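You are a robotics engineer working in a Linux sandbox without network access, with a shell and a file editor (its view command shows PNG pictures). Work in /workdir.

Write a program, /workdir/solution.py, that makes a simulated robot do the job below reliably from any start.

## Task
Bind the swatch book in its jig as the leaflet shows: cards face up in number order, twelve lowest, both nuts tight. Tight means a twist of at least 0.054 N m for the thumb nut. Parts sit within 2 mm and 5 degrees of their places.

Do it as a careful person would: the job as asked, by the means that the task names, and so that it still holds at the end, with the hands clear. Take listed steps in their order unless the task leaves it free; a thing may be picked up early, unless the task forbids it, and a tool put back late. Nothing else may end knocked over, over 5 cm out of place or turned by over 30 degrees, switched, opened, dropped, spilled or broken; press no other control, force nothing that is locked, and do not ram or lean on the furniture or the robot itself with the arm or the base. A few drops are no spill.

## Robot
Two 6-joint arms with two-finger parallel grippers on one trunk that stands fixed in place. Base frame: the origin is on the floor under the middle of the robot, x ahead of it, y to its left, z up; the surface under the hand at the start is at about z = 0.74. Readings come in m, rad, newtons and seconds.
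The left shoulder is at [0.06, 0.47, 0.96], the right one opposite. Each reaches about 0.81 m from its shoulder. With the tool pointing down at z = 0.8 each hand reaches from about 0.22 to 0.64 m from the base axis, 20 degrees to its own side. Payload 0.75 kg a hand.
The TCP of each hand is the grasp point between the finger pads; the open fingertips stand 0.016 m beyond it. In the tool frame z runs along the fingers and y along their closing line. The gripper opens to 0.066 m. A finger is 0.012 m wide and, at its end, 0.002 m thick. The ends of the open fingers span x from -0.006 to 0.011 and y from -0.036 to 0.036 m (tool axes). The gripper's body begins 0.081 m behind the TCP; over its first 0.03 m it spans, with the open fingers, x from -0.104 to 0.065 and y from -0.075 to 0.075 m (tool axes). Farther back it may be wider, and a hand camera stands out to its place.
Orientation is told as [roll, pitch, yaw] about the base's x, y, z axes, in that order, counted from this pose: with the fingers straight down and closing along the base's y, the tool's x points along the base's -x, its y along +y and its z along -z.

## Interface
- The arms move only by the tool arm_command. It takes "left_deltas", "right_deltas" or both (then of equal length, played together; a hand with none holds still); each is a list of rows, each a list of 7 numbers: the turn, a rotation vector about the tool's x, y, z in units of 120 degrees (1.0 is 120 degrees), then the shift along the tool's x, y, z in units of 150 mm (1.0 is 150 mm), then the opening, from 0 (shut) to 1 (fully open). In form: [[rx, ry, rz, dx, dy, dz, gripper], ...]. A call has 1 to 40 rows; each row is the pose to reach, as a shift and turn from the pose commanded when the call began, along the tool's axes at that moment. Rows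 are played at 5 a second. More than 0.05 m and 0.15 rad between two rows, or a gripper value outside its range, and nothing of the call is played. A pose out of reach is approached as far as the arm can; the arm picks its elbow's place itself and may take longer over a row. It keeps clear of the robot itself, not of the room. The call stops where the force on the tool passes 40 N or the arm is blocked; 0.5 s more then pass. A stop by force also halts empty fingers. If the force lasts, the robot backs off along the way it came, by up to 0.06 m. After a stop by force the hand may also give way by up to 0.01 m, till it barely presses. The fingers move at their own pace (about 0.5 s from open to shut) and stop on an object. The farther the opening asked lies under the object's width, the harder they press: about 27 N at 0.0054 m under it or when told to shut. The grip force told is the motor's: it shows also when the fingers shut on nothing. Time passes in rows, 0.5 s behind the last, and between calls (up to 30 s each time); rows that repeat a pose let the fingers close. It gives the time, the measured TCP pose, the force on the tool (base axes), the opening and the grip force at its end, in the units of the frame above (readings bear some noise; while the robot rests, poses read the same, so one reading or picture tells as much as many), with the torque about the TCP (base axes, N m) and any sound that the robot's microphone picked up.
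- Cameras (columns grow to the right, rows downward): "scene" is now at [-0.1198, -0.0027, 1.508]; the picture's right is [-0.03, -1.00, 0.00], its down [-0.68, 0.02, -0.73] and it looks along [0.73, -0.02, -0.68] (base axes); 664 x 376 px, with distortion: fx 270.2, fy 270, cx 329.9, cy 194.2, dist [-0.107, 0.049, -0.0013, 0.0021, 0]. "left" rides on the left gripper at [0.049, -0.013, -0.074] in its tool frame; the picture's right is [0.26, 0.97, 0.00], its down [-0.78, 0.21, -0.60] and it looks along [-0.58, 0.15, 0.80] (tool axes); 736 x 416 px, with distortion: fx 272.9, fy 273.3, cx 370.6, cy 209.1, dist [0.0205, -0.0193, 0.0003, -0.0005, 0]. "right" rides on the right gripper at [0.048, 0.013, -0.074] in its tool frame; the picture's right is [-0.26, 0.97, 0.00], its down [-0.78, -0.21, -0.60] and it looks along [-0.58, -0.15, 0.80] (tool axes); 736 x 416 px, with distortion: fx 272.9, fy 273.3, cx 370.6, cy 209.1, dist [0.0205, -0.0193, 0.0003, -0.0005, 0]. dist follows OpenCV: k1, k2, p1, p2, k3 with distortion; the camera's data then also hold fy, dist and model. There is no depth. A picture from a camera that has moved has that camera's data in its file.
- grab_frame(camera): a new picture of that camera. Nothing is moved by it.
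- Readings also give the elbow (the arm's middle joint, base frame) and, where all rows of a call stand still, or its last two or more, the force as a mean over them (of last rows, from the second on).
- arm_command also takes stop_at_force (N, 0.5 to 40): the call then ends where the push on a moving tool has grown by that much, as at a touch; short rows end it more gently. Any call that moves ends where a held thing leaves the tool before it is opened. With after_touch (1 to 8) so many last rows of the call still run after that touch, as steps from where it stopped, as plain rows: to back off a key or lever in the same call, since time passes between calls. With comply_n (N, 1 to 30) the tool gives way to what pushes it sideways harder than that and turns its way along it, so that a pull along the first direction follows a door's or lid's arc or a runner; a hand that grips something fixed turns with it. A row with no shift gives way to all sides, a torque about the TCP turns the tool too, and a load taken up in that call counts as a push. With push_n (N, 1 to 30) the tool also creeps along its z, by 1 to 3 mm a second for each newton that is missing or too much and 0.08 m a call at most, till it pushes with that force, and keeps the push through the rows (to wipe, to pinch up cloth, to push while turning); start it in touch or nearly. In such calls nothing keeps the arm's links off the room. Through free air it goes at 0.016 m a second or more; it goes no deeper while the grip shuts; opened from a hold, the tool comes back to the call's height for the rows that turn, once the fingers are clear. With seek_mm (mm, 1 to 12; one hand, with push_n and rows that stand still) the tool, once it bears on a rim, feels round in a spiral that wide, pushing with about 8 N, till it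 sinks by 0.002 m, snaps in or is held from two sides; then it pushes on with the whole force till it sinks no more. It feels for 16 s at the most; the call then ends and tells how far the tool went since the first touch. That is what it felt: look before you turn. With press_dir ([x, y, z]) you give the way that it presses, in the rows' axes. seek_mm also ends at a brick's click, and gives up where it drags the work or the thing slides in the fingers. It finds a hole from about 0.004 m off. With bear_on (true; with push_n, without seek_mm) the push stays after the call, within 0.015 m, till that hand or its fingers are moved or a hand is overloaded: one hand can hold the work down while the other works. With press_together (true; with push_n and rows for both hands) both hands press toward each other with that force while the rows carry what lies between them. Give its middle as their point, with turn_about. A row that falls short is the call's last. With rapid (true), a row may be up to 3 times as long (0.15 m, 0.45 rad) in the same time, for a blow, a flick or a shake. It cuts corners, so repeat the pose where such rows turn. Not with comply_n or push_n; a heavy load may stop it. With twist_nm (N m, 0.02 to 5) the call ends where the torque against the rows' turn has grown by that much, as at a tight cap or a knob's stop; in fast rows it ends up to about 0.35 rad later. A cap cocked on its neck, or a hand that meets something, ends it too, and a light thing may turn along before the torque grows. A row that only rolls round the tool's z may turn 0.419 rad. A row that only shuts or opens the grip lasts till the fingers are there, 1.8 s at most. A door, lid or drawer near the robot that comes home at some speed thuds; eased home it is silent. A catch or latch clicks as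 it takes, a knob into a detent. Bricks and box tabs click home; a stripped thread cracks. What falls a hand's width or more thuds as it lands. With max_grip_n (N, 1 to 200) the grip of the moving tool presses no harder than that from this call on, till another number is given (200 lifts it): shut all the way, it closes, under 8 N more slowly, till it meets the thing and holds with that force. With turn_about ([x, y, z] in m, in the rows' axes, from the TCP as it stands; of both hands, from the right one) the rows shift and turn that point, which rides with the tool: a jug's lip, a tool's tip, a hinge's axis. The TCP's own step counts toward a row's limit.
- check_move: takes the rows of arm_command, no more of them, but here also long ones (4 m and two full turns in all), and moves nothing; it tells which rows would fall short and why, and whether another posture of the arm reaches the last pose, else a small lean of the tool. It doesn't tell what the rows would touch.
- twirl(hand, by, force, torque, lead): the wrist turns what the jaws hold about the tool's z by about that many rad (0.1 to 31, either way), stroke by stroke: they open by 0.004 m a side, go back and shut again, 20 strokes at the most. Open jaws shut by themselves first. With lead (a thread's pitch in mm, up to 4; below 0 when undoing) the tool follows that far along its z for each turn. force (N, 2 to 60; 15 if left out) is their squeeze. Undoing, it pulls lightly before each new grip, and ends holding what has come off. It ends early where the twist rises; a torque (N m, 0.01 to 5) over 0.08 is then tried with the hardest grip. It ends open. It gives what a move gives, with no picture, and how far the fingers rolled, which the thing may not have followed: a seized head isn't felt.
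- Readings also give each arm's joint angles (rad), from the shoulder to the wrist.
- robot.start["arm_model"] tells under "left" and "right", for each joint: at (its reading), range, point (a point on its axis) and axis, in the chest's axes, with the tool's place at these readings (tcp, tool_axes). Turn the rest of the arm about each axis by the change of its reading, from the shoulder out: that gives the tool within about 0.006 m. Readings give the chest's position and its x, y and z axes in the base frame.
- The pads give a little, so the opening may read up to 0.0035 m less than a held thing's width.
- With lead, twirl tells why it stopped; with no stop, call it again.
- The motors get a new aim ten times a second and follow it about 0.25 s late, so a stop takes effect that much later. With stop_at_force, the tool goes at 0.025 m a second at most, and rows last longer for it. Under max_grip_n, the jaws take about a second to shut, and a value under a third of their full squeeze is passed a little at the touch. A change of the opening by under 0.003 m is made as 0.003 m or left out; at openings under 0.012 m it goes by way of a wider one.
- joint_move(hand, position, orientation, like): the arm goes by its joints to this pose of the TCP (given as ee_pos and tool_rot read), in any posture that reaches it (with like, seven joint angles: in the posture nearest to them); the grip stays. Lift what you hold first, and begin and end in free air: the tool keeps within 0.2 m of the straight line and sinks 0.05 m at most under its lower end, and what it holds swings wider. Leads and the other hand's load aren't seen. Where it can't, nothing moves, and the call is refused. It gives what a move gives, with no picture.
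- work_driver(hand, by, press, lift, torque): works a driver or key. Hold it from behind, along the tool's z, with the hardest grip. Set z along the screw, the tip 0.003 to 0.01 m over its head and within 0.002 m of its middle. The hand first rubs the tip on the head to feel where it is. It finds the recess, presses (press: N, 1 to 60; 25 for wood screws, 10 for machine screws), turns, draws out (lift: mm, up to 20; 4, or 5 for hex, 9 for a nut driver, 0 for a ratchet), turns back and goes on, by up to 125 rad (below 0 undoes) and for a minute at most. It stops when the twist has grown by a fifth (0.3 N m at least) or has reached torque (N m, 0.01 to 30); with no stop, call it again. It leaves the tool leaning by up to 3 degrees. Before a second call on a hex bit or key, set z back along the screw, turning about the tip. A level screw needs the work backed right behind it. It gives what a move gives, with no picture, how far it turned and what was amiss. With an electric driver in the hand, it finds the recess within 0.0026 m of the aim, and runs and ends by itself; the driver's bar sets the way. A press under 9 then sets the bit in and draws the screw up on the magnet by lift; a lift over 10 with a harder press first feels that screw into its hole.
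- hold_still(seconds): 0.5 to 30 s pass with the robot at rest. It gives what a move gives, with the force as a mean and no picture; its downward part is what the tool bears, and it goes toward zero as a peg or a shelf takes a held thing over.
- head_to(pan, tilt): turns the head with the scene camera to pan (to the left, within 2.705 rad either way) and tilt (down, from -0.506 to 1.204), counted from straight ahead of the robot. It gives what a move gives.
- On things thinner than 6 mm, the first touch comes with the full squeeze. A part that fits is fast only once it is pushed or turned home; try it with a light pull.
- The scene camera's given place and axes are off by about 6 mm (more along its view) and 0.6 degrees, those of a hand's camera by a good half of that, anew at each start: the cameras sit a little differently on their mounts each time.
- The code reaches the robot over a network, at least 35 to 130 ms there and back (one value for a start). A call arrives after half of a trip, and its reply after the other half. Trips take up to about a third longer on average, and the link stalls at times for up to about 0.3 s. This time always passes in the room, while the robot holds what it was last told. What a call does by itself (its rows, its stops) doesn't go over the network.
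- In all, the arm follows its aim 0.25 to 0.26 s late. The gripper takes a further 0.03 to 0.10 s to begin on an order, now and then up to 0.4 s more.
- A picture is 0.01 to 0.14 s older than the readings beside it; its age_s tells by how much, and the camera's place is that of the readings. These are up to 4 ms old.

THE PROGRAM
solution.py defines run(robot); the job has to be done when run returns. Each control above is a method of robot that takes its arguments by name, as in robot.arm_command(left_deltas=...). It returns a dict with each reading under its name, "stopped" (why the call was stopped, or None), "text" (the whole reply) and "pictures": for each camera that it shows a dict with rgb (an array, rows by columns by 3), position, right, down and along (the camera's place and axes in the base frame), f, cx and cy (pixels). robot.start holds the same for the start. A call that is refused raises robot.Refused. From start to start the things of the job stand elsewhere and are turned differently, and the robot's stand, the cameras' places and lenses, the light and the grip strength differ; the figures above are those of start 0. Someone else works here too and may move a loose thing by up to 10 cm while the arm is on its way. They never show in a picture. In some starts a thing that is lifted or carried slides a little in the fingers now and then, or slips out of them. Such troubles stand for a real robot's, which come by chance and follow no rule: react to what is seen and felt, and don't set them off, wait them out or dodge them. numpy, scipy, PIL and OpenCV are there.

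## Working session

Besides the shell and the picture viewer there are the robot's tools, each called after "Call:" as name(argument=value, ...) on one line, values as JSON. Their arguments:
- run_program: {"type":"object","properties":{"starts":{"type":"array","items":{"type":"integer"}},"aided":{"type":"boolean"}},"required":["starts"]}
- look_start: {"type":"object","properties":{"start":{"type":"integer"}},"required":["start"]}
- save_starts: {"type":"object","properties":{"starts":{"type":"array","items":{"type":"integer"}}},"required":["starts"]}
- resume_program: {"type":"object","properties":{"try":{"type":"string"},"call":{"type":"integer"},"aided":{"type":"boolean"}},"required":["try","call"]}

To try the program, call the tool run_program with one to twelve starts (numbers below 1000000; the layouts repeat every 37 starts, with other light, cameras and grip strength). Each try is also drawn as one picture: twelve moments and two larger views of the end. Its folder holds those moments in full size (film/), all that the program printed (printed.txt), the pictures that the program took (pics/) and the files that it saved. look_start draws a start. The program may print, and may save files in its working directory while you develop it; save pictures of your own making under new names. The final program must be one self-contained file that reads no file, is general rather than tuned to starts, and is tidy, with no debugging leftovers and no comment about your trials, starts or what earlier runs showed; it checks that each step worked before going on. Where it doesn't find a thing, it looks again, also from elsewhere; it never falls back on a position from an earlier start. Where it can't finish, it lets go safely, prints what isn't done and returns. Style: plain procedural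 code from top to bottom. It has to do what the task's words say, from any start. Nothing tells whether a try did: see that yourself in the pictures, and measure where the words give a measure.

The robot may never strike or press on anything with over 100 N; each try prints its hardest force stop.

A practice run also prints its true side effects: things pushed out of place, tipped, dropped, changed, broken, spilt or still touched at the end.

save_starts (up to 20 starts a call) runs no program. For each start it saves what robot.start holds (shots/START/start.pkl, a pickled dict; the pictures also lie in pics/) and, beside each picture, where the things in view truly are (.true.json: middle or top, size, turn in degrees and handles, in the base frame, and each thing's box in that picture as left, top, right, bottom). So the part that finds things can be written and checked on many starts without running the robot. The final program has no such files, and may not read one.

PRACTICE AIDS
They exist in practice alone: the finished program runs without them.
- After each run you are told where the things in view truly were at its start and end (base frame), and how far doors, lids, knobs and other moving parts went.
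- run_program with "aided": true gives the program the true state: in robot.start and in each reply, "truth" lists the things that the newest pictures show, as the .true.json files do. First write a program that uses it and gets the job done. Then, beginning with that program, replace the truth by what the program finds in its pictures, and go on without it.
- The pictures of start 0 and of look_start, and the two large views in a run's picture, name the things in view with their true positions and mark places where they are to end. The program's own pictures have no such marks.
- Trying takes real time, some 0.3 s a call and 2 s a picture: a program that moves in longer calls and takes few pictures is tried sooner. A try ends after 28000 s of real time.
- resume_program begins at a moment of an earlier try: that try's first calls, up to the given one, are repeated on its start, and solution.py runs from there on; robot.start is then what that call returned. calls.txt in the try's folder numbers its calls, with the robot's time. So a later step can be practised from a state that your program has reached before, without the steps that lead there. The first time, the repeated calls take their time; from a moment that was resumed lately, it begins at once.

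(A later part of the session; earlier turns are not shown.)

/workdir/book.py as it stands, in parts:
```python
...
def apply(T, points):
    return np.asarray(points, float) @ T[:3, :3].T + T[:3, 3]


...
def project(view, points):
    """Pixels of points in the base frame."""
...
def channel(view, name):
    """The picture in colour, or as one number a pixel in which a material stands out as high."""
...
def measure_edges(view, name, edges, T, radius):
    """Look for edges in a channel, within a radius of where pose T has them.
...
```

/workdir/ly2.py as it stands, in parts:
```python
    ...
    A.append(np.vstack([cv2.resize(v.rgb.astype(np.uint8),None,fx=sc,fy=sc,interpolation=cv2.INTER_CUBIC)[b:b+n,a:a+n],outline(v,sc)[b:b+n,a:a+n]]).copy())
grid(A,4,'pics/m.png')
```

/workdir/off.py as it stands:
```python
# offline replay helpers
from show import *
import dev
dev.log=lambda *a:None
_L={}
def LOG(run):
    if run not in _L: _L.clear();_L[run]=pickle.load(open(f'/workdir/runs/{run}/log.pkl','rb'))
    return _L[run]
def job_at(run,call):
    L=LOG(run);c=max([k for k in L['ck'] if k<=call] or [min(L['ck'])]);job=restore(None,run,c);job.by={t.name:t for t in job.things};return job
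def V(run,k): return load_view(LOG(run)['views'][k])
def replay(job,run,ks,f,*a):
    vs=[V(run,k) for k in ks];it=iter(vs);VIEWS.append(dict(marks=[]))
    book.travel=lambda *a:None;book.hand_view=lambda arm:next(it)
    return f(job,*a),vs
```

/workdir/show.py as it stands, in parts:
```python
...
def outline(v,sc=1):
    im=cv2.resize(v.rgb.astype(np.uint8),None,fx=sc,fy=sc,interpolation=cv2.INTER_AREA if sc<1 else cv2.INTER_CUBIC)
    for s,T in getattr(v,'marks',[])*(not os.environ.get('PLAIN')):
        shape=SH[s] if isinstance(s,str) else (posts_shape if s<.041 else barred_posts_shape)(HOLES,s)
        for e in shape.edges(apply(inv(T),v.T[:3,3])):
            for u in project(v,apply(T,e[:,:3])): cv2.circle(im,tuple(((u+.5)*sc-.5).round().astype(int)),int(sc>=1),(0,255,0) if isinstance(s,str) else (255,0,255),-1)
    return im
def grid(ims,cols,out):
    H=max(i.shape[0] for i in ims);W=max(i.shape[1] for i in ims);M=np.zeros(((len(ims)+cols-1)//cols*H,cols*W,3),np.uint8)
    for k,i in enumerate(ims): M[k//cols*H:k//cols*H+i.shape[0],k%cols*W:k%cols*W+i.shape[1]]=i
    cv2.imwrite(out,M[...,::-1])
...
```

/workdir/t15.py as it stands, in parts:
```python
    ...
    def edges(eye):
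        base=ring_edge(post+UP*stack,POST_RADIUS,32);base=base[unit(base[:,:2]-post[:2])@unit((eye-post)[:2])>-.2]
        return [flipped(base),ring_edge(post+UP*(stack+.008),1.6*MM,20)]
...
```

Call:
run_program(starts=[47,54,41,45,58,56,61,72], aided=true)

```text
start 47: the program ran to its end; ended at 896 s after 482 calls; force stops 0; side effects: none; picture: runs/032_start47/film.png
truly, at the start (base frame, m): binding jig middle [0.535, 0.01, 0.757], turned -90.0 degrees; back cover middle [0.738, -0.319, 0.767], turned 70.0 degrees; lemon yellow swatch card middle [0.55, 0.203, 0.755], turned -88.0 degrees; ochre swatch card middle [0.488, -0.175, 0.755], turned -91.0 degrees; orange swatch card middle [0.382, 0.348, 0.755], turned -88.0 degrees; scarlet swatch card middle [0.632, 0.205, 0.755], turned -88.0 degrees; rose swatch card middle [0.568, -0.326, 0.755], turned -91.0 degrees; violet swatch card middle [0.463, 0.35, 0.755], turned -88.0 degrees; ultramarine swatch card middle [0.486, -0.325, 0.755], turned -91.0 degrees; turquoise swatch card middle [0.545, 0.353, 0.755], turned -88.0 degrees; sap green swatch card middle [0.386, 0.198, 0.755], turned -88.0 degrees; burnt sienna swatch card middle [0.57, -0.176, 0.755], turned -91.0 degrees; slate grey swatch card middle [0.627, 0.355, 0.755], turned -88.0 degrees; lamp black swatch card middle [0.468, 0.2, 0.755], turned -88.0 degrees; front cover middle [0.652, -0.177, 0.755], turned -91.0 degrees; spine bar middle [0.36, -0.247, 0.747], turned -39.0 degrees
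truly, at the end (base frame, m): binding jig middle [0.508, -0.045, 0.757], turned -88.0 degrees; back cover middle [0.374, -0.16, 0.764], turned 27.0 degrees; lemon yellow swatch card middle [0.55, 0.203, 0.755], turned -88.0 degrees; ochre swatch card middle [0.508, -0.208, 0.755], turned -83.0 degrees; orange swatch card middle [0.382, 0.348, 0.755], turned -88.0 degrees; scarlet swatch card middle [0.632, 0.205, 0.755], turned -88.0 degrees; rose swatch card middle [0.607, -0.347, 0.755], turned -83.0 degrees; violet swatch card middle [0.463, 0.35, 0.755], turned -88.0 degrees; ultramarine swatch card middle [0.526, -0.357, 0.755], turned -83.0 degrees; turquoise swatch card middle [0.545, 0.353, 0.755], turned -88.0 degrees; sap green swatch card middle [0.386, 0.198, 0.755], turned -88.0 degrees; burnt sienna swatch card middle [0.589, -0.198, 0.755], turned -83.0 degrees; slate grey swatch card middle [0.627, 0.355, 0.755], turned -88.0 degrees; lamp black swatch card middle [0.468, 0.2, 0.755], turned -88.0 degrees; front cover middle [0.67, -0.187, 0.755], turned -83.0 degrees; spine bar middle [0.408, -0.291, 0.748], turned -88.0 degrees
stopped in row 12 (right hand): the held thing left the tool; trying again
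the fingers have missed the right board; trying again
the fingers have missed the right board; trying again
the fingers have missed the right board; trying again
the fingers have missed the right board; trying again
there is no way to take the spine bar; trying again
the second nut does not lie where it was put; trying again
the second nut is not where it was; trying again
DONE ['the fingers have missed the right board', 'the second nut is not where it was']

start 54: the program ran to its end; ended at 482 s after 254 calls; force stops 0; side effects: none; picture: runs/032_start54/film.png
truly, at the start (base frame, m): binding jig middle [0.385, 0.01, 0.757], turned -90.0 degrees; back cover middle [0.536, -0.329, 0.776], turned -80.0 degrees; lemon yellow swatch card middle [0.406, 0.227, 0.755], turned -85.0 degrees; ochre swatch card middle [0.33, -0.189, 0.755], turned -92.0 degrees; orange swatch card middle [0.23, 0.362, 0.755], turned -85.0 degrees; scarlet swatch card middle [0.488, 0.234, 0.755], turned -85.0 degrees; rose swatch card middle [0.408, -0.341, 0.755], turned -92.0 degrees; violet swatch card middle [0.312, 0.369, 0.755], turned -85.0 degrees; ultramarine swatch card middle [0.326, -0.339, 0.755], turned -92.0 degrees; turquoise swatch card middle [0.393, 0.376, 0.755], turned -85.0 degrees; sap green swatch card middle [0.243, 0.212, 0.755], turned -85.0 degrees; burnt sienna swatch card middle [0.412, -0.191, 0.755], turned -92.0 degrees; slate grey swatch card middle [0.475, 0.383, 0.755], turned -85.0 degrees; lamp black swatch card middle [0.325, 0.22, 0.755], turned -85.0 degrees; front cover middle [0.494, -0.194, 0.755], turned -92.0 degrees; spine bar middle [0.492, -0.059, 0.742], turned 98.0 degrees
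truly, at the end (base frame, m): binding jig middle [0.385, 0.011, 0.757], turned -90.0 degrees; back cover middle [0.385, 0.011, 0.795], turned -90.0 degrees; lemon yellow swatch card middle [0.406, 0.227, 0.755], turned -85.0 degrees; ochre swatch card middle [0.33, -0.189, 0.755], turned -92.0 degrees; orange swatch card middle [0.23, 0.362, 0.755], turned -85.0 degrees; scarlet swatch card middle [0.488, 0.234, 0.755], turned -85.0 degrees; rose swatch card middle [0.408, -0.341, 0.755], turned -92.0 degrees; violet swatch card middle [0.312, 0.369, 0.755], turned -85.0 degrees; ultramarine swatch card middle [0.326, -0.339, 0.755], turned -92.0 degrees; turquoise swatch card middle [0.393, 0.376, 0.755], turned -85.0 degrees; sap green swatch card middle [0.243, 0.212, 0.755], turned -85.0 degrees; burnt sienna swatch card middle [0.412, -0.191, 0.755], turned -92.0 degrees; slate grey swatch card middle [0.475, 0.383, 0.755], turned -85.0 degrees; lamp black swatch card middle [0.325, 0.22, 0.755], turned -85.0 degrees; front cover middle [0.494, -0.194, 0.755], turned -92.0 degrees; spine bar middle [0.492, -0.057, 0.742], turned 99.0 degrees
the back cover does not lie in its place; trying again
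there is no way to take the left board; trying again
there is no way to take the left board; trying again
there is no way to take the left board; trying again
there is no way to take the left board; trying again
DONE ['there is no way to take the left board']

start 41: the program ran to its end; ended at 642 s after 340 calls; force stops 0; side effects: none; picture: runs/032_start41/film.png
truly, at the start (base frame, m): binding jig middle [0.435, 0.01, 0.757], turned -90.0 degrees; back cover middle [0.497, -0.42, 0.771], turned -172.0 degrees; lemon yellow swatch card middle [0.466, 0.203, 0.755], turned -93.0 degrees; ochre swatch card middle [0.368, -0.172, 0.755], turned -92.0 degrees; orange swatch card middle [0.309, 0.361, 0.755], turned -93.0 degrees; scarlet swatch card middle [0.547, 0.199, 0.755], turned -93.0 degrees; rose swatch card middle [0.443, -0.324, 0.755], turned -92.0 degrees; violet swatch card middle [0.391, 0.357, 0.755], turned -93.0 degrees; ultramarine swatch card middle [0.362, -0.322, 0.755], turned -92.0 degrees; turquoise swatch card middle [0.473, 0.353, 0.755], turned -93.0 degrees; sap green swatch card middle [0.302, 0.211, 0.755], turned -93.0 degrees; burnt sienna swatch card middle [0.45, -0.176, 0.755], turned -92.0 degrees; slate grey swatch card middle [0.555, 0.349, 0.755], turned -93.0 degrees; lamp black swatch card middle [0.384, 0.207, 0.755], turned -93.0 degrees; front cover middle [0.532, -0.179, 0.755], turned -92.0 degrees; spine bar middle [0.616, -0.299, 0.742], turned 38.0 degrees
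truly, at the end (base frame, m): binding jig middle [0.453, -0.029, 0.757], turned -94.0 degrees; back cover middle [0.463, -0.029, 0.8], turned -88.0 degrees; lemon yellow swatch card middle [0.466, 0.203, 0.755], turned -93.0 degrees; ochre swatch card middle [0.37, -0.186, 0.755], turned -94.0 degrees; orange swatch card middle [0.309, 0.361, 0.755], turned -93.0 degrees; scarlet swatch card middle [0.547, 0.199, 0.755], turned -93.0 degrees; rose swatch card middle [0.441, -0.339, 0.755], turned -94.0 degrees; violet swatch card middle [0.391, 0.357, 0.755], turned -93.0 degrees; ultramarine swatch card middle [0.36, -0.336, 0.755], turned -94.0 degrees; turquoise swatch card middle [0.473, 0.353, 0.755], turned -93.0 degrees; sap green swatch card middle [0.302, 0.211, 0.755], turned -93.0 degrees; burnt sienna swatch card middle [0.451, -0.191, 0.755], turned -94.0 degrees; slate grey swatch card middle [0.555, 0.349, 0.755], turned -93.0 degrees; lamp black swatch card middle [0.384, 0.207, 0.755], turned -93.0 degrees; front cover middle [0.533, -0.196, 0.755], turned -94.0 degrees; spine bar middle [0.616, -0.3, 0.742], turned 38.0 degrees
stopped in row 7 (right hand): the held thing left the tool; trying again
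DONE []

start 45: the program ran to its end; ended at 8483 s after 3873 calls; force stops 0; side effects: none; picture: runs/032_start45/film.png
truly, at the start (base frame, m): binding jig middle [0.435, -0.14, 0.757], turned -90.0 degrees; back cover middle [0.508, -0.574, 0.779], turned 77.0 degrees; lemon yellow swatch card middle [0.474, 0.08, 0.755], turned -85.0 degrees; ochre swatch card middle [0.379, -0.353, 0.755], turned -94.0 degrees; orange swatch card middle [0.297, 0.215, 0.755], turned -85.0 degrees; scarlet swatch card middle [0.555, 0.087, 0.755], turned -85.0 degrees; rose swatch card middle [0.449, -0.509, 0.755], turned -94.0 degrees; violet swatch card middle [0.379, 0.222, 0.755], turned -85.0 degrees; ultramarine swatch card middle [0.367, -0.503, 0.755], turned -94.0 degrees; turquoise swatch card middle [0.46, 0.229, 0.755], turned -85.0 degrees; sap green swatch card middle [0.31, 0.065, 0.755], turned -85.0 degrees; burnt sienna swatch card middle [0.46, -0.36, 0.755], turned -94.0 degrees; slate grey swatch card middle [0.542, 0.236, 0.755], turned -85.0 degrees; lamp black swatch card middle [0.392, 0.073, 0.755], turned -85.0 degrees; front cover middle [0.542, -0.366, 0.755], turned -94.0 degrees; spine bar middle [0.317, -0.074, 0.742], turned 158.0 degrees
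truly, at the end (base frame, m): binding jig middle [0.44, -0.139, 0.757], turned -89.0 degrees; back cover middle [0.29, -0.476, 0.778], turned 6.0 degrees; lemon yellow swatch card middle [0.474, 0.08, 0.755], turned -85.0 degrees; ochre swatch card middle [0.378, -0.354, 0.755], turned -94.0 degrees; orange swatch card middle [0.297, 0.215, 0.755], turned -85.0 degrees; scarlet swatch card middle [0.555, 0.087, 0.755], turned -85.0 degrees; rose swatch card middle [0.449, -0.51, 0.755], turned -94.0 degrees; violet swatch card middle [0.379, 0.222, 0.755], turned -85.0 degrees; ultramarine swatch card middle [0.37, -0.503, 0.755], turned -98.0 degrees; turquoise swatch card middle [0.46, 0.229, 0.755], turned -85.0 degrees; sap green swatch card middle [0.31, 0.065, 0.755], turned -85.0 degrees; burnt sienna swatch card middle [0.46, -0.361, 0.755], turned -95.0 degrees; slate grey swatch card middle [0.542, 0.236, 0.755], turned -85.0 degrees; lamp black swatch card middle [0.392, 0.073, 0.755], turned -85.0 degrees; front cover middle [0.542, -0.366, 0.755], turned -94.0 degrees; spine bar middle [0.306, -0.288, 0.748], turned 89.0 degrees
stopped in row 11 (right hand): the held thing left the tool; trying again
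the first nut does not lie where it was put; trying again
the first nut is not where it was; trying again
not found: first nut; trying again
the first nut is not where it was; trying again
the first nut is not where it was; trying again
the first nut is not where it was; trying again
the first nut is not where it was; trying again
not found: first nut; trying again
not found: first nut; trying again
not found: first nut; trying again
not found: first nut; trying again
the card 10 is not where it was; trying again
the card 10 is not where it was; trying again
the card 10 is not where it was; trying again
the card 10 is not where it was; trying again
the card 10 is not where it was; trying again
the card 10 is not where it was; trying again
not found: card 10; trying again
the card 10 is not where it was; trying again
the card 10 is not where it was; trying again
there is no way to take the card 10; trying again
not found: card 10; trying again
not found: card 10; trying again
there is no way to take the card 10; trying again
not found: card 10; trying again
there is no way to take the card 10; trying again
there is no way to take the card 5; trying again
there is no way to take the card 5; trying again
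the spine bar is not where it was; trying again
the spine bar is not where it was; trying again
the spine bar is not where it was; trying again
the first nut is not where it was; trying again
not found: first nut; trying again
not found: first nut; trying again
the hand does not show the second nut as it should; trying again
the hand does not show the second nut as it should; trying again
DONE ['not found: card 10', 'there is no way to take the card 5', 'the spine bar is not where it was', 'not found: first nut', 'there is no way to take the second nut']

start 58: the program ran to its end; ended at 894 s after 488 calls; force stops 0; side effects: none; picture: runs/032_start58/film.png
truly, at the start (base frame, m): binding jig middle [0.535, 0.01, 0.757], turned -90.0 degrees; back cover middle [0.738, -0.303, 0.775], turned -141.0 degrees; lemon yellow swatch card middle [0.547, 0.235, 0.755], turned -97.0 degrees; ochre swatch card middle [0.499, -0.207, 0.755], turned -92.0 degrees; orange swatch card middle [0.404, 0.405, 0.755], turned -97.0 degrees; scarlet swatch card middle [0.628, 0.224, 0.755], turned -97.0 degrees; rose swatch card middle [0.576, -0.359, 0.755], turned -92.0 degrees; violet swatch card middle [0.485, 0.394, 0.755], turned -97.0 degrees; ultramarine swatch card middle [0.494, -0.357, 0.755], turned -92.0 degrees; turquoise swatch card middle [0.566, 0.384, 0.755], turned -97.0 degrees; sap green swatch card middle [0.384, 0.256, 0.755], turned -97.0 degrees; burnt sienna swatch card middle [0.58, -0.209, 0.755], turned -92.0 degrees; slate grey swatch card middle [0.648, 0.373, 0.755], turned -97.0 degrees; lamp black swatch card middle [0.466, 0.246, 0.755], turned -97.0 degrees; front cover middle [0.662, -0.211, 0.755], turned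 -92.0 degrees; spine bar middle [0.465, -0.164, 0.757], turned -137.0 degrees
truly, at the end (base frame, m): binding jig middle [0.54, 0.014, 0.757], turned -89.0 degrees; back cover middle [0.539, 0.014, 0.795], turned -89.0 degrees; lemon yellow swatch card middle [0.547, 0.235, 0.755], turned -97.0 degrees; ochre swatch card middle [0.493, -0.204, 0.755], turned -92.0 degrees; orange swatch card middle [0.404, 0.405, 0.755], turned -97.0 degrees; scarlet swatch card middle [0.628, 0.224, 0.755], turned -97.0 degrees; rose swatch card middle [0.572, -0.358, 0.755], turned -93.0 degrees; violet swatch card middle [0.485, 0.394, 0.755], turned -97.0 degrees; ultramarine swatch card middle [0.491, -0.353, 0.755], turned -93.0 degrees; turquoise swatch card middle [0.566, 0.384, 0.755], turned -97.0 degrees; sap green swatch card middle [0.384, 0.256, 0.755], turned -97.0 degrees; burnt sienna swatch card middle [0.579, -0.207, 0.755], turned -93.0 degrees; slate grey swatch card middle [0.648, 0.373, 0.755], turned -97.0 degrees; lamp black swatch card middle [0.466, 0.246, 0.755], turned -97.0 degrees; front cover middle [0.662, -0.212, 0.755], turned -93.0 degrees; spine bar middle [0.4, -0.309, 0.748], turned -91.0 degrees
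the back cover does not lie in its place; trying again
there is no way to take the left board; trying again
there is no way to take the left board; trying again
there is no way to take the left board; trying again
there is no way to take the left board; trying again
there is no way to take the left board; trying again
there is no way to take the left board; trying again
there is no way to take the left board; trying again
there is no way to take the left board; trying again
DONE ['there is no way to take the left board', 'there is no way to take the left board']

start 56: the program ran to its end; ended at 7299 s after 3868 calls; force stops 0; side effects: none; picture: runs/032_start56/film.png
truly, at the start (base frame, m): binding jig middle [0.385, -0.09, 0.757], turned -90.0 degrees; back cover middle [0.522, -0.433, 0.777], turned 16.0 degrees; lemon yellow swatch card middle [0.398, 0.097, 0.755], turned -91.0 degrees; ochre swatch card middle [0.327, -0.303, 0.755], turned -90.0 degrees; orange swatch card middle [0.236, 0.249, 0.755], turned -91.0 degrees; scarlet swatch card middle [0.48, 0.096, 0.755], turned -91.0 degrees; rose swatch card middle [0.41, -0.452, 0.755], turned -90.0 degrees; violet swatch card middle [0.318, 0.248, 0.755], turned -91.0 degrees; ultramarine swatch card middle [0.328, -0.453, 0.755], turned -90.0 degrees; turquoise swatch card middle [0.4, 0.247, 0.755], turned -91.0 degrees; sap green swatch card middle [0.234, 0.099, 0.755], turned -91.0 degrees; burnt sienna swatch card middle [0.409, -0.303, 0.755], turned -89.0 degrees; slate grey swatch card middle [0.482, 0.246, 0.755], turned -91.0 degrees; lamp black swatch card middle [0.316, 0.098, 0.755], turned -91.0 degrees; front cover middle [0.491, -0.302, 0.755], turned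 -90.0 degrees; spine bar middle [0.41, -0.249, 0.759], turned 33.0 degrees
truly, at the end (base frame, m): binding jig middle [0.385, -0.09, 0.757], turned -90.0 degrees; back cover middle [0.452, -0.283, 0.787], turned -58.0 degrees; lemon yellow swatch card middle [0.398, 0.097, 0.755], turned -91.0 degrees; ochre swatch card middle [0.327, -0.303, 0.755], turned -90.0 degrees; orange swatch card middle [0.236, 0.249, 0.755], turned -91.0 degrees; scarlet swatch card middle [0.48, 0.096, 0.755], turned -91.0 degrees; rose swatch card middle [0.41, -0.452, 0.755], turned -90.0 degrees; violet swatch card middle [0.318, 0.248, 0.755], turned -91.0 degrees; ultramarine swatch card middle [0.328, -0.453, 0.755], turned -90.0 degrees; turquoise swatch card middle [0.4, 0.247, 0.755], turned -91.0 degrees; sap green swatch card middle [0.234, 0.099, 0.755], turned -91.0 degrees; burnt sienna swatch card middle [0.411, -0.301, 0.755], turned -89.0 degrees; slate grey swatch card middle [0.482, 0.246, 0.755], turned -91.0 degrees; lamp black swatch card middle [0.316, 0.098, 0.755], turned -91.0 degrees; front cover middle [0.491, -0.302, 0.755], turned -90.0 degrees; spine bar middle [0.411, -0.247, 0.759], turned 34.0 degrees
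the spine bar is not where it was; trying again
not found: spine bar; trying again
not found: spine bar; trying again
not found: spine bar; trying again
not found: spine bar; trying again
not found: spine bar; trying again
not found: card 10; trying again
the spine bar is not where it was; trying again
not found: spine bar; trying again
not found: spine bar; trying again
not found: spine bar; trying again
not found: spine bar; trying again
not found: spine bar; trying again
the spine bar is not where it was; trying again
not found: spine bar; trying again
not found: spine bar; trying again
not found: spine bar; trying again
not found: spine bar; trying again
not found: spine bar; trying again
the spine bar is not where it was; trying again
not found: spine bar; trying again
not found: spine bar; trying again
not found: spine bar; trying again
not found: spine bar; trying again
there is no way to take the left board; trying again
there is no way to take the left board; trying again
there is no way to take the left board; trying again
there is no way to take the left board; trying again
there is no way to take the left board; trying again
there is no way to take the left board; trying again
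there is no way to take the left board; trying again
there is no way to take the left board; trying again
the spine bar is not where it was; trying again
not found: spine bar; trying again
not found: spine bar; trying again
DONE ['not found: spine bar', 'there is no way to take the left board', 'there is no way to take the left board', 'not found: spine bar']

start 61: the program ran to its end; ended at 580 s after 307 calls; force stops 0; side effects: none; picture: runs/032_start61/film.png
truly, at the start (base frame, m): binding jig middle [0.435, 0.01, 0.757], turned -90.0 degrees; back cover middle [0.575, -0.342, 0.777], turned 38.0 degrees; lemon yellow swatch card middle [0.456, 0.198, 0.755], turned -91.0 degrees; ochre swatch card middle [0.383, -0.183, 0.755], turned -92.0 degrees; orange swatch card middle [0.294, 0.351, 0.755], turned -91.0 degrees; scarlet swatch card middle [0.538, 0.197, 0.755], turned -91.0 degrees; rose swatch card middle [0.458, -0.336, 0.755], turned -92.0 degrees; violet swatch card middle [0.376, 0.35, 0.755], turned -91.0 degrees; ultramarine swatch card middle [0.376, -0.333, 0.755], turned -92.0 degrees; turquoise swatch card middle [0.458, 0.348, 0.755], turned -91.0 degrees; sap green swatch card middle [0.292, 0.201, 0.755], turned -91.0 degrees; burnt sienna swatch card middle [0.465, -0.186, 0.755], turned -92.0 degrees; slate grey swatch card middle [0.54, 0.347, 0.755], turned -91.0 degrees; lamp black swatch card middle [0.374, 0.2, 0.755], turned -91.0 degrees; front cover middle [0.547, -0.19, 0.755], turned -92.0 degrees; spine bar middle [0.572, -0.094, 0.745], turned 167.0 degrees
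truly, at the end (base frame, m): binding jig middle [0.435, 0.01, 0.757], turned -90.0 degrees; back cover middle [0.571, -0.092, 0.8], turned -104.0 degrees; lemon yellow swatch card middle [0.456, 0.198, 0.755], turned -91.0 degrees; ochre swatch card middle [0.382, -0.183, 0.755], turned -92.0 degrees; orange swatch card middle [0.294, 0.351, 0.755], turned -91.0 degrees; scarlet swatch card middle [0.538, 0.197, 0.755], turned -91.0 degrees; rose swatch card middle [0.458, -0.336, 0.755], turned -92.0 degrees; violet swatch card middle [0.376, 0.35, 0.755], turned -91.0 degrees; ultramarine swatch card middle [0.376, -0.333, 0.755], turned -92.0 degrees; turquoise swatch card middle [0.458, 0.348, 0.755], turned -91.0 degrees; sap green swatch card middle [0.292, 0.201, 0.755], turned -91.0 degrees; burnt sienna swatch card middle [0.464, -0.186, 0.755], turned -92.0 degrees; slate grey swatch card middle [0.54, 0.347, 0.755], turned -91.0 degrees; lamp black swatch card middle [0.374, 0.2, 0.755], turned -91.0 degrees; front cover middle [0.546, -0.19, 0.755], turned -92.0 degrees; spine bar middle [0.571, -0.094, 0.745], turned 166.0 degrees
the fingers have missed the spine bar; trying again
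there is no way to take the spine bar; trying again
there is no way to take the spine bar; trying again
the hand does not show the first nut as it should; trying again
the hand does not show the second nut as it should; trying again
DONE ['there is no way to take the spine bar']

start 72: the program ran to its end; ended at 713 s after 378 calls; force stops 0; side effects: none; picture: runs/032_start72/film.png
truly, at the start (base frame, m): binding jig middle [0.535, -0.04, 0.757], turned -90.0 degrees; back cover middle [0.73, -0.372, 0.767], turned -85.0 degrees; lemon yellow swatch card middle [0.553, 0.171, 0.755], turned -97.0 degrees; ochre swatch card middle [0.479, -0.24, 0.755], turned -90.0 degrees; orange swatch card middle [0.41, 0.341, 0.755], turned -97.0 degrees; scarlet swatch card middle [0.635, 0.161, 0.755], turned -97.0 degrees; rose swatch card middle [0.561, -0.39, 0.755], turned -90.0 degrees; violet swatch card middle [0.492, 0.331, 0.755], turned -97.0 degrees; ultramarine swatch card middle [0.479, -0.39, 0.755], turned -90.0 degrees; turquoise swatch card middle [0.573, 0.32, 0.755], turned -97.0 degrees; sap green swatch card middle [0.391, 0.193, 0.755], turned -97.0 degrees; burnt sienna swatch card middle [0.561, -0.24, 0.755], turned -90.0 degrees; slate grey swatch card middle [0.654, 0.31, 0.755], turned -97.0 degrees; lamp black swatch card middle [0.472, 0.182, 0.755], turned -97.0 degrees; front cover middle [0.643, -0.24, 0.755], turned -90.0 degrees; spine bar middle [0.366, -0.466, 0.748], turned 163.0 degrees
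truly, at the end (base frame, m): binding jig middle [0.535, -0.04, 0.757], turned -90.0 degrees; back cover middle [0.73, -0.372, 0.767], turned -85.0 degrees; lemon yellow swatch card middle [0.553, 0.171, 0.755], turned -97.0 degrees; ochre swatch card middle [0.479, -0.24, 0.755], turned -90.0 degrees; orange swatch card middle [0.41, 0.341, 0.755], turned -97.0 degrees; scarlet swatch card middle [0.635, 0.161, 0.755], turned -97.0 degrees; rose swatch card middle [0.561, -0.39, 0.755], turned -90.0 degrees; violet swatch card middle [0.492, 0.331, 0.755], turned -97.0 degrees; ultramarine swatch card middle [0.479, -0.39, 0.755], turned -90.0 degrees; turquoise swatch card middle [0.573, 0.32, 0.755], turned -97.0 degrees; sap green swatch card middle [0.391, 0.193, 0.755], turned -97.0 degrees; burnt sienna swatch card middle [0.561, -0.24, 0.755], turned -90.0 degrees; slate grey swatch card middle [0.654, 0.31, 0.755], turned -97.0 degrees; lamp black swatch card middle [0.472, 0.182, 0.755], turned -97.0 degrees; front cover middle [0.643, -0.24, 0.755], turned -90.0 degrees; spine bar middle [0.366, -0.466, 0.748], turned 163.0 degrees
not found: jig; trying again
book.Trouble: not found: jig
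```

```bash
cd /workdir
cat > l.sh <<'E'
# l.sh RUN [from] [count]
grep -v '^ ' runs/$1/log.txt | grep -vE 'settle|lower|rollback' | sed 's/  */ /g; s/ r[0-9]* v/ v/' | cut -c1-${W:-170} | tail -n +${2:-1} | head -${3:-60}
E
for r in runs/032_*; do echo $r $(tail -1 $r/log.txt | cut -c1-40); done; sh l.sh 032_start72 1 12; echo; sh l.sh 032_start47 1 70
```

```text
runs/032_start41 [340 642s r624 v129] DONE
runs/032_start45 [3873 8482s r6771 v1760] DONE
runs/032_start47 [482 896s r808 v145] DONE
runs/032_start54 [254 482s r465 v87] DONE
runs/032_start56 [3868 7299s r5701 v1774] DONE
runs/032_start58 [488 894s r885 v146] DONE
runs/032_start61 [307 580s r535 v109] DONE
runs/032_start72
[54 92s v25] close jig 0.00 s0.67/0.67/0.78 [ 0.54 -0.04 0.76] true [535. -40. 17.] y90.0 t0
[68 124s v30] close jig 0.00 s0.67/0.67/0.79 [ 0.54 -0.04 0.76] true [535. -40. 17.] y90.0 t0
[76 143s v33] close jig 0.00 s0.67/0.67/0.80 [ 0.54 -0.04 0.76] true [535. -40. 17.] y90.0 t0
[132 242s v56] close jig 0.00 s0.67/0.67/0.78 [ 0.54 -0.04 0.76] true [535. -40. 17.] y90.0 t0
[159 301s v67] close jig 0.00 s0.39/0.39/0.80 [0.48 0.34 0.76] true [535. -40. 17.] y90.0 t0
[187 351s v79] TROUBLE not found: jig; trying again
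[187 351s v79] CHECKPOINT upset real 282s
[240 441s v105] close jig 0.00 s0.67/0.67/0.79 [ 0.54 -0.04 0.76] true [535. -40. 17.] y90.0 t0
[250 462s v109] close jig 0.00 s0.67/0.67/0.80 [ 0.54 -0.04 0.76] true [535. -40. 17.] y90.0 t0
[260 483s v113] close jig 0.00 s0.67/0.67/0.80 [ 0.54 -0.04 0.76] true [535. -40. 17.] y90.0 t0
[316 581s v136] close jig 0.00 s0.67/0.67/0.79 [ 0.54 -0.04 0.76] true [535. -40. 17.] y90.0 t0
[345 651s v147] close jig 0.00 s0.49/0.49/0.80 [0.48 0.34 0.76] true [535. -40. 17.] y90.0 t0

[52 93s v24] close jig 0.92 s0.97/0.97/0.86 [530.07 14.92 18.64] y90.3 t0.2 true [535. 10. 17.] y90.0 t0
[59 107s v27] close back cover 0.93 s0.93/0.93/1.00 [ 734.46 -311.63 3.89] y-109.5 t0.1 true [ 738. -319. 27.] y-110.0 t0
[63 117s v29] close spine bar 0.71 s0.71/0.76/1.00 [ 659.72 -198.1 19.37] y-0.9 t16.3 true [ 360. -247. 7.] y141.0 t12
[69 129s v32] close spine bar 0.93 s0.93/0.98/1.00 [ 356.17 -242.09 9.9 ] y141.6 t7.8 true [ 360. -247. 7.] y141.0 t12
[73 140s v34] close first nut 0.97 s0.97/0.97/1.00 [ 429.62 -440.32 9.64] y-0.0 t0.1 
[77 148s v36] close second nut 0.82 s0.89/0.89/1.00 [ 353.87 -334.38 10.39] y-0.0 t0.0 
[83 160s v39] close front cover 0.98 s0.98/0.98/0.99 [ 648.21 -170.05 16.75] y89.5 t1.4 true [ 652. -177. 15.] y89.0 t0
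[87 171s v41] close second nut 0.00 s0.56/0.71/1.00 [ 0.64 -0.22 0.75] 
[93 184s v44] close second nut 0.00 s0.55/0.52/1.00 LYING [ 0.57 -0.22 0.77] 
[103 202s v49] close second nut 0.89 s0.89/0.89/1.00 [ 354.02 -334.84 10.02] y-0.0 t0.0 
[103 202s v49] CHECKPOINT found real 205s
[103 202s v49] FOUND back cover [ 734.46 -311.63 3.89] y-109.5 t0.1 true [ 738. -319. 27.] y-110.0 t0
[103 202s v49] FOUND spine bar [ 356.17 -242.09 9.9 ] y141.6 t7.8 true [ 360. -247. 7.] y141.0 t12
[103 202s v49] FOUND first nut [ 429.62 -440.32 9.64] y-0.0 t0.1 
[103 202s v49] FOUND second nut [ 354.02 -334.84 10.02] y-0.0 t0.0 
[108 214s v51] close jig 0.94 s0.97/0.97/0.86 [529.84 14.98 18.83] y90.4 t0.3 true [535. 10. 17.] y90.0 t0
[108 214s v51] TAKE jig left cost3.2 lean30 at [35. 0. 3.85] w48 o66
[118 233s v51] shove [-90. 0.] [-89.53 3.43]
[124 242s v53] close jig 0.98 s0.98/0.98/0.81 [440.93 18.07 17.99] y91.8 t0.1 true [446. 14. 17.] y91.0 t0
[124 242s v53] CHECKPOINT drawn real 234s
[124 242s v53] TAKE back cover right cost4.0 lean30 at [ 48.8 -15. 21.96] w5 o23
[127 256s v54] sight back cover True s0.85/0.85/0.82 [ 735.2 -311.76 2.65] y-109.4 t0.2 d [ 0.74 -0.13 -1.24] true [ 738. -319. 27.] y-110.0 t0 
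[136 267s v55] inhand s0.96/0.96/0.53 d [0.08 1.41 0.68] [-0.85 0.05 0.97] open 4.1 F18.6
[139 277s v56] inhand s0.91/0.91/0.53 d [ 0.22 -0.35 -0.34] [0.46 0.15 0.28] open 4.1 F18.8
[146 285s v57] sight back cover True s0.96/0.96/0.67 [ 406.97 -308.89 8.27] y91.7 t0.3 d [-0.17 0.15 -0.73] true [ 410. -313. 33.] y91.0 t0 
[146 285s v57] TAKE back cover right cost4.0 lean35 at [60.88 0. 20.87] w41 o63
[148 293s v58] sight back cover True s0.93/0.93/1.00 [ 406.84 -308.52 8. ] y91.8 t0.8 d [-0.12 0.36 -0.27] true [ 410. -313. 33.] y91.0 t0 
[155 302s v59] inhand s0.82/0.76/0.36 d [ 0.33 -0.16 -0.16] [ 0.79 -0.08 0.16] open 39.6 F17.0
[157 305s v60] inhand s0.90/0.90/0.35 d [-0.07 -0.02 0.24] [ 0.41 -0.26 0.15] open 39.6 F17.3
[157 305s v60] sight jig True s1.00/1.00/0.38 [440.8 17.73 18.45] y91.8 t0.1 d [-0.13 -0.34 0.46] true [446. 14. 17.] y91.0 t0 
[166 315s v61] inhand s0.90/0.90/0.34 d [ 2.06 1.19 -3.93] [-0.4 -0.3 -0.15] open 39.6 F17.2
[169 319s v62] inhand s0.93/0.93/0.35 d [-0.64 -0.38 0.59] [-0.02 -1.44 -0.43] open 39.6 F17.2
[169 319s v62] sight jig True s1.00/1.00/0.33 [440.59 17.5 18.6 ] y91.9 t0.1 d [-0.21 -0.23 0.15] true [446. 13. 17.] y92.0 t0 
[177 328s v63] inhand s0.87/0.87/0.35 d [-0.09 -0.52 -0.57] [-0.48 -0.18 0.06] open 39.6 F17.5
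[182 333s v64] sight back cover True s0.97/0.97/0.74 [440.81 18.27 30.79] y91.4 t0.3 d [ 0.24 0.77 -0.81] true [446. 13. 55.] y91.0 t0 
[182 333s v64] CHECKPOINT back cover real 320s
[182 333s v64] TAKE spine bar right cost0.8 lean5 at [ 0. 0. -3.59] w18 o32
[183 340s v64] ADRIFT right move travel [406.93 -27.46 128.55] y144.5 t25.1 stopped in row 12 (right hand): the held thing left the tool; the commanded pose is now the me
[183 340s v64] TROUBLE stopped in row 12 (right hand): the held thing left the tool; trying again
[183 340s v64] CHECKPOINT upset real 332s
[188 351s v66] close back cover 0.00 s0.00/0.01/0.97 [0.44 0.02 0.77] true [ 368. -167. 39.] y-155.0 t99
[192 359s v68] close back cover 0.00 s0.11/0.15/0.73 [0.44 0.02 0.77] true [ 368. -167. 39.] y-155.0 t99
[199 371s v70] close spine bar 0.85 s0.91/0.97/1.00 [ 359.66 -275.89 9.87] y104.6 t9.1 true [ 364. -280. 6.] y103.0 t8
[199 371s v70] TAKE spine bar right cost2.0 lean5 at [ 0. -10. -3.59] w18 o32
[201 377s v71] sight spine bar True s0.86/0.91/1.00 [ 360.37 -275.27 8.01] y104.2 t6.5 d [ 0.71 0.62 -1.85] true [ 364. -280. 6.] y103.0 t8 
[209 387s v72] inhand s0.94/0.94/0.77 d [ 0.76 -0.47 -0.04] [ 0.3 -0.96 -0.5 ] open 17.0 F17.2
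[211 388s v73] inhand s0.92/0.92/0.77 d [0.03 0.02 0.06] [-0.25 -0.55 -0.08] open 17.0 F18.0
[217 394s v74] sight spine bar True s0.99/0.99/0.93 [ 392.3 -280.44 9.84] y91.8 t0.0 d [ 0.13 0.39 -0.16] true [ 396. -285. 8.] y92.0 t0 
[217 394s v74] TAKE second nut right cost0.0 lean0 at [-1. 0. -7.5] w14 o28
[219 397s v75] sight second nut True s0.94/0.94/1.00 [ 360.6 -335.71 9.91] y0.0 t0.0 d [ 6.58 -0.88 -0.11] 
[219 397s v75] TAKE second nut right cost1.4 lean0 at [-0.94 -0.34 -4.5 ] w14 o28
[221 403s v76] sight second nut True s0.95/0.95/1.00 [ 360.54 -335.52 9.99] y0.0 t0.0 d [-0.06 0.19 0.08] 
[227 410s v77] inhand s0.89/0.89/0.48 d [-0.81 -0.13 0.17] [ 0.04 -0.05 -0. ] open 14.1 F14.6
[229 412s v78] inhand s0.92/0.92/0.47 d [-0.23 0.1 1.02] [-0.01 0.09 -0. ] open 14.1 F14.3
[237 420s v79] sight second nut True s0.96/0.96/1.00 [ 376.62 -251.73 16.08] y0.1 t0.0 d [-0.82 -0.24 0.08] 
[237 420s v79] TAKE right board right cost1.7 lean15 at [ -30. -123. 3.22] w8 o26
[244 432s v79] TROUBLE the fingers have missed the right board; trying again
[244 432s v79] CHECKPOINT upset real 423s
[251 446s v81] close back cover 0.00 s0.00/0.02/0.95 [0.44 0.02 0.77] true [ 367. -164. 38.] y-152.0 t98
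[255 454s v83] close back cover 0.00 s0.14/0.17/0.68 [0.44 0.02 0.77] true [ 367. -164. 38.] y-152.0 t98
[260 465s v85] close front cover 0.99 s0.99/0.99/0.75 [ 656.65 -175.45 17.03] y96.9 t0.4 true [ 660. -182. 15.] y97.0 t0
[260 465s v85] TAKE right board right cost1.7 lean15 at [ -30. -123. 3.22] w8 o26
[267 478s v85] TROUBLE the fingers have missed the right board; trying again
[267 478s v85] CHECKPOINT upset real 461s
[274 492s v87] close back cover 0.00 s0.00/0.03/0.96 [0.44 0.02 0.77] true [ 367. -162. 34.] y-151.0 t98
[278 500s v89] close back cover 0.00 s0.15/0.18/0.71 [0.44 0.02 0.77] true [ 367. -162. 34.] y-151.0 t98
[283 511s v91] close front cover 0.99 s0.99/0.99/0.81 [ 660.91 -168.67 16.71] y98.3 t0.6 true [ 664. -175. 15.] y98.0 t0
[283 511s v91] TAKE right board right cost1.7 lean15 at [ -30. -123. 3.22] w8 o26
[291 526s v91] TROUBLE the fingers have missed the right board; trying again
[291 526s v91] CHECKPOINT upset real 497s
```

```bash
cd /workdir; W=150 sh l.sh 032_start45 1 62 | grep -v -E 'inhand s0.[89]|CHECKP'; echo; W=150 sh l.sh 032_start56 1 40 | grep -v -E 'inhand s0.[89]|CHECKP'
```

```text
[52 94s v24] close jig 0.90 s0.95/0.95/0.79 [ 434.88 -141.2 17.98] y89.9 t0.1 true [ 435. -140. 17.] y90.0 t0
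[58 106s v27] close front cover 0.99 s0.99/0.99/0.97 [ 541.7 -366.93 15.99] y85.6 t1.7 true [ 542. -366. 15.] y86.0 t0
[62 116s v29] close first nut 0.97 s0.97/0.97/1.00 [ 342.73 -130.31 9.89] y0.0 t0.1 
[66 128s v31] close second nut 0.00 s0.29/0.43/1.00 LYING [ 0.53 -0.37 0.75] 
[74 146s v35] close spine bar 0.00 s0.36/0.38/1.00 [ 0.38 -0.34 0.76] true [317. -74. 2.] y-22.0 t0
[78 156s v37] close second nut 0.00 s0.43/0.52/1.00 LYING [ 0.37 -0.32 0.77] 
[84 171s v40] close second nut 0.97 s0.97/0.97/1.00 [ 252.84 -531.68 15.88] y-0.0 t0.1 
[92 186s v44] close back cover 0.87 s0.87/0.92/0.94 [ 507.34 -569.85 13.3 ] y-103.3 t13.6 true [ 508. -574. 39.] y-103.0 t13
[100 201s v48] close spine bar 0.89 s0.92/0.92/1.00 [317.12 -74.57 4.12] y158.0 t0.0 true [317. -74. 2.] y-22.0 t0
[100 201s v48] FOUND back cover [ 507.34 -569.85 13.3 ] y-103.3 t13.6 true [ 508. -574. 39.] y-103.0 t13
[100 201s v48] FOUND spine bar [317.12 -74.57 4.12] y158.0 t0.0 true [317. -74. 2.] y-22.0 t0
[100 201s v48] FOUND first nut [ 342.73 -130.31 9.89] y0.0 t0.1 
[100 201s v48] FOUND second nut [ 252.84 -531.68 15.88] y-0.0 t0.1 
[100 201s v48] TAKE spine bar right cost0.8 lean5 at [ 0. 0. -3.59] w18 o32
[102 206s v49] sight spine bar True s0.96/0.96/0.90 [317.45 -74.65 3.59] y158.2 t0.0 d [ 0.34 -0.08 -0.53] true [317. -74. 2.] y-22.0 t0 
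[113 221s v50] ADRIFT right move travel [ 314.57 -218.26 41.98] y-158.2 t4.3 stopped in row 11 (right hand): the held thing left the tool; the command
[113 221s v50] TROUBLE stopped in row 11 (right hand): the held thing left the tool; trying again
[122 232s v52] close jig 1.00 s1.00/1.00/0.58 [ 434.82 -140.97 18.19] y89.9 t0.2 true [ 435. -140. 17.] y90.0 t0
[126 240s v54] close spine bar 0.96 s0.96/0.96/0.75 [ 308.37 -188.84 4.22] y123.1 t0.0 true [ 308. -188. 2.] y-57.0 t0
[126 240s v54] TAKE spine bar right cost0.8 lean5 at [ 0. 0. -3.59] w18 o32
[128 246s v55] sight spine bar True s1.00/1.00/1.00 [ 308.37 -189.31 3.91] y123.3 t0.0 d [-0. -0.47 -0.31] true [ 308. -188. 2.] y-57.0 t0 
[148 269s v58] sight spine bar True s0.92/0.92/0.87 [ 306.71 -287.18 9.67] y89.5 t0.0 d [-0.7 0.36 -0.33] true [ 307. -287. 8.] y-91.0 t0 
[148 269s v58] TAKE first nut right cost0.0 lean0 at [-0.77 -0.64 -7.5 ] w14 o28
[150 273s v59] sight first nut True s0.97/0.97/1.00 [ 342.43 -130.49 9.64] y0.0 t0.1 d [-0.3 -0.18 -0.26] 
[159 284s v61] inhand s0.68/0.62/0.42 d [ 0.25 0.01 -0.03] [ 0. -0.06 -0. ] open 14.1 F12.2
[165 291s v62] sight first nut False s0.28/0.28/1.00 [ 321.48 -288.99 19.67] y-0.2 t0.0 d [0. 0. 0.] 
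[165 291s v62] TROUBLE the first nut does not lie where it was put; trying again
[171 301s v64] close jig 0.98 s0.98/0.98/0.68 [ 434.92 -140.89 18.02] y89.9 t0.2 true [ 435. -140. 17.] y90.0 t0
[175 311s v66] close first nut 0.00 s0.36/0.45/0.99 [ 0.32 -0.29 0.76] 
[179 320s v68] close first nut 0.78 s0.78/0.78/0.90 [ 431.84 -353.74 27.03] y0.0 t0.0 
[179 320s v68] TAKE first nut right cost0.0 lean0 at [-0.94 -0.34 -7.5 ] w14 o28
[181 324s v69] sight first nut False s0.42/0.56/0.49 [ 431.84 -353.74 27.03] y0.0 t0.0 d [0. 0. 0.] 
[181 324s v69] TROUBLE the first nut is not where it was; trying again
[187 335s v71] close jig 0.98 s0.98/0.98/0.68 [ 434.96 -140.81 18.02] y89.8 t0.0 true [ 435. -140. 17.] y90.0 t0
[191 345s v73] close first nut 0.00 s0.52/0.49/0.78 LYING [ 0.43 -0.35 0.77] 
[195 355s v75] close first nut 0.00 s0.68/0.85/1.00 [ 0.43 -0.35 0.77] 
[201 367s v78] close first nut 0.00 s0.56/0.71/1.00 LYING [ 0.56 -0.38 0.75] 
[209 382s v82] close first nut 0.00 s0.34/0.61/1.00 [ 0.43 -0.34 0.77] 
[215 395s v85] close first nut 0.00 s0.61/0.76/1.00 [ 0.52 -0.39 0.77] 
[221 409s v88] close first nut 0.00 s0.44/0.58/1.00 [ 0.53 -0.38 0.75] 
[229 427s v92] close first nut 0.00 s0.45/0.44/1.00 LYING [ 0.38 -0.56 0.77] 
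[238 450s v96] close first nut 0.00 s0.50/0.59/1.00 [0.33 0.03 0.77] 
[252 479s v102] close first nut 0.00 s0.66/0.78/0.51 [0.33 0.02 0.77] 
[260 495s v106] close first nut 0.00 s0.00/0.00/0.00 [0.57 0.16 0.76] 
[268 509s v110] close first nut 0.00 s0.00/0.80/0.12 [0.4 0.17 0.77] 
[285 542s v118] close first nut 0.00 s0.54/0.51/0.84 LYING [ 0.42 -0.1 0.78] 
[293 559s v122] close first nut 0.00 s0.44/0.58/0.73 [ 0.41 -0.1 0.78] 
[299 575s v125] close first nut 0.00 s0.48/0.71/1.00 [ 0.53 -0.41 0.75] 
[305 589s v128] close first nut 0.00 s0.55/0.72/0.70 [ 0.39 -0.37 0.75] 
[311 604s v131] close first nut 0.00 s0.51/0.52/0.50 LYING [ 0.47 -0.08 0.77] 
[317 619s v134] close first nut 0.00 s0.54/0.61/0.96 [ 0.43 -0.38 0.77] 
[326 644s v138] close first nut 0.00 s0.47/0.56/1.00 [0.31 0.05 0.77] 
[333 661s v141] close first nut 0.00 s0.00/0.00/0.00 [ 0.53 -0.36 0.75] 
[340 677s v144] close first nut 0.00 s0.00/0.00/0.00 [0.48 0.17 0.77] 

[62 108s v28] close jig 0.86 s0.92/0.92/0.75 [383.37 -90.94 18.24] y89.7 t0.1 true [385. -90. 17.] y90.0 t0
[68 120s v31] close back cover 0.82 s0.82/0.87/0.97 [ 516.63 -431.59 12.92] y-164.8 t10.0 true [ 522. -433. 37.] y-164.0 t10
[72 129s v33] close front cover 0.99 s0.99/0.99/0.97 [ 488.21 -303.76 16.1 ] y89.9 t1.6 true [ 491. -302. 15.] y90.0 t0
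[76 139s v35] close first nut 0.00 s0.61/0.58/1.00 LYING [ 0.42 -0.27 0.77] 
[80 151s v37] close second nut 0.00 s0.62/0.59/1.00 LYING [ 0.42 -0.27 0.77] 
[86 163s v40] close spine bar 0.86 s0.88/0.93/1.00 [ 407.15 -250.09 20.74] y33.1 t0.0 true [ 410. -249. 19.] y-147.0 t0
[90 173s v42] close first nut 0.94 s0.94/0.94/1.00 [ 268.47 -442.04 14.94] y-0.0 t0.1 
[94 184s v44] close second nut 0.00 s0.39/0.40/1.00 LYING [ 0.39 -0.4 0.75] 
[102 200s v48] close second nut 0.00 s0.71/0.69/1.00 LYING [ 0.42 -0.51 0.77] 
[108 211s v51] close back cover 0.00 s0.81/0.86/0.98 [ 0.52 -0.43 0.75] true [ 522. -433. 37.] y-164.0 t10
[112 222s v53] close second nut 0.00 s0.63/0.79/1.00 [ 0.47 -0.35 0.75] 
[122 243s v58] close second nut 0.97 s0.97/0.97/1.00 [ 284.66 -187.33 8.88] y0.0 t0.1 
[153 289s v73] FOUND back cover [ 516.63 -431.59 12.92] y-164.8 t10.0 true [ 522. -433. 37.] y-164.0 t10
[153 289s v73] FOUND spine bar [ 407.15 -250.09 20.74] y33.1 t0.0 true [ 410. -249. 19.] y-147.0 t0
[153 289s v73] FOUND first nut [ 268.47 -442.04 14.94] y-0.0 t0.1 
[153 289s v73] FOUND second nut [ 284.66 -187.33 8.88] y0.0 t0.1 
[153 289s v73] TAKE back cover right cost0.6 lean0 at [54. 0. 16.] w41 o63
[156 295s v74] sight back cover True s0.85/0.91/1.00 [ 517.49 -431.59 12.17] y-164.8 t9.7 d [ 0.86 -0. -0.75] true [ 522. -433. 37.] y-164.0 t10 
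[165 308s v76] inhand s0.75/0.69/0.49 d [-0.08 0.19 0.3 ] [ 0. 0.17 -0.22] open 39.8 F17.7
[165 308s v76] sight jig True s1.00/1.00/0.25 [383.64 -90.62 18.71] y89.7 t0.3 d [0.27 0.32 0.47] true [385. -90. 17.] y90.0 t0 
[178 322s v78] sight back cover True s0.85/0.82/0.93 [383.46 -90.6 32.18] y89.5 t0.5 d [-0.18 0.09 0.47] true [385. -90. 55.] y90.0 t0 
[178 322s v78] TAKE spine bar right cost1.1 lean10 at [ 0. 0. -3.18] w18 o32
[180 328s v79] sight spine bar False s0.29/0.29/1.00 [ 407.15 -250.09 20.74] y33.1 t0.0 d [0. 0. 0.] true [ 410. -249. 19.] y-147.0 t2 
[180 328s v79] TROUBLE the spine bar is not where it was; trying again
[186 340s v81] close back cover 0.00 s0.00/0.31/0.80 [ 0.38 -0.09 0.77] true [ 446. -293. 46.] y126.0 t2
[190 347s v83] close back cover 0.00 s0.00/0.39/0.77 [ 0.38 -0.09 0.77] true [ 446. -293. 46.] y126.0 t2
[194 356s v85] close spine bar 0.00 s0.29/0.45/0.75 [ 0.41 -0.25 0.76] true [ 410. -249. 19.] y-147.0 t0
[198 365s v87] close spine bar 0.00 s0.40/0.40/0.83 [ 0.41 -0.25 0.76] true [ 410. -249. 19.] y-147.0 t0
[208 383s v92] close spine bar 0.00 s0.36/0.38/1.00 [ 0.33 -0.3 0.76] true [ 410. -249. 19.] y-147.0 t0
[214 393s v95] close spine bar 0.00 s0.59/0.61/1.00 [ 0.5 -0.33 0.76] true [ 410. -249. 19.] y-147.0 t0
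[236 435s v105] close spine bar 0.00 s0.16/0.39/0.60 [ 0.42 -0.01 0.78] true [ 410. -249. 19.] y-147.0 t0
[268 496s v119] close spine bar 0.00 s0.23/0.44/0.97 [ 0.39 -0.23 0.75] true [ 410. -249. 19.] y-147.0 t0
[278 516s v124] close spine bar 0.00 s0.62/0.65/1.00 [ 0.5 -0.33 0.76] true [ 410. -249. 19.] y-147.0 t0
[319 587s v143] TROUBLE not found: spine bar; trying again
```

```bash
cd /workdir; cat > j1.py <<'E'
from off import *
A=[]
for k in (24,25):
    v=V('032_start72',k);v.marks=V('032_start72',25).marks;A.append(outline(v));T=v.marks[-1][1]
    r=channel(v,'red');A.append(np.repeat(np.clip(r*255,0,255).astype(np.uint8)[...,None],3,2))
    for name,e in zip(JIG.channels,JIG.edges(apply(inv(T),v.T[:3,3]))):
        f=measure_edges(v,name,e,T,2);miss=((project(v,apply(T,f.points))-f.pixels)*f.normals).sum(1);print(k,len(miss),np.percentile(f.strength,[10,25,50,75]),np.percentile(miss,[10,25,50,75,90]))
grid(A,2,'pics/m.png')
E
python j1.py
```

```text
24 161 [1.81 1.93 2.07 2.23] [-0.27 -0.1   0.    0.13  0.29]Traceback (most recent call last):
  File "/workdir/j1.py", line 7, in <module>
    f=measure_edges(v,name,e,T,2);miss=((project(v,apply(T,f.points))-f.pixels)*f.normals).sum(1);print(k,len(miss),np.percentile(f.strength,[10,25,50,75]),np.percentile(miss,[10,25,50,75,90]))
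                                                                                                                    ~~~~~~~~~~~~~^^^^^^^^^^^^^^^^^^^^^^^^^^
    return _quantile_unchecked(
        a, q, axis, out, overwrite_input, method, keepdims, weights)
    return _ureduce(a,
                    func=_quantile_ureduce_func,
    ...<5 lines>...
                    overwrite_input=overwrite_input,
                    method=method)
    r = func(a, **kwargs)
    result = _quantile(arr,
                       quantiles=q,
    ...<2 lines>...
                       out=out,
                       weights=wgt)
    slices_having_nans = np.isnan(arr[-1, ...])
                                  ~~~^^^^^^^^^
IndexError: index -1 is out of bounds for axis 0 with size 0
```

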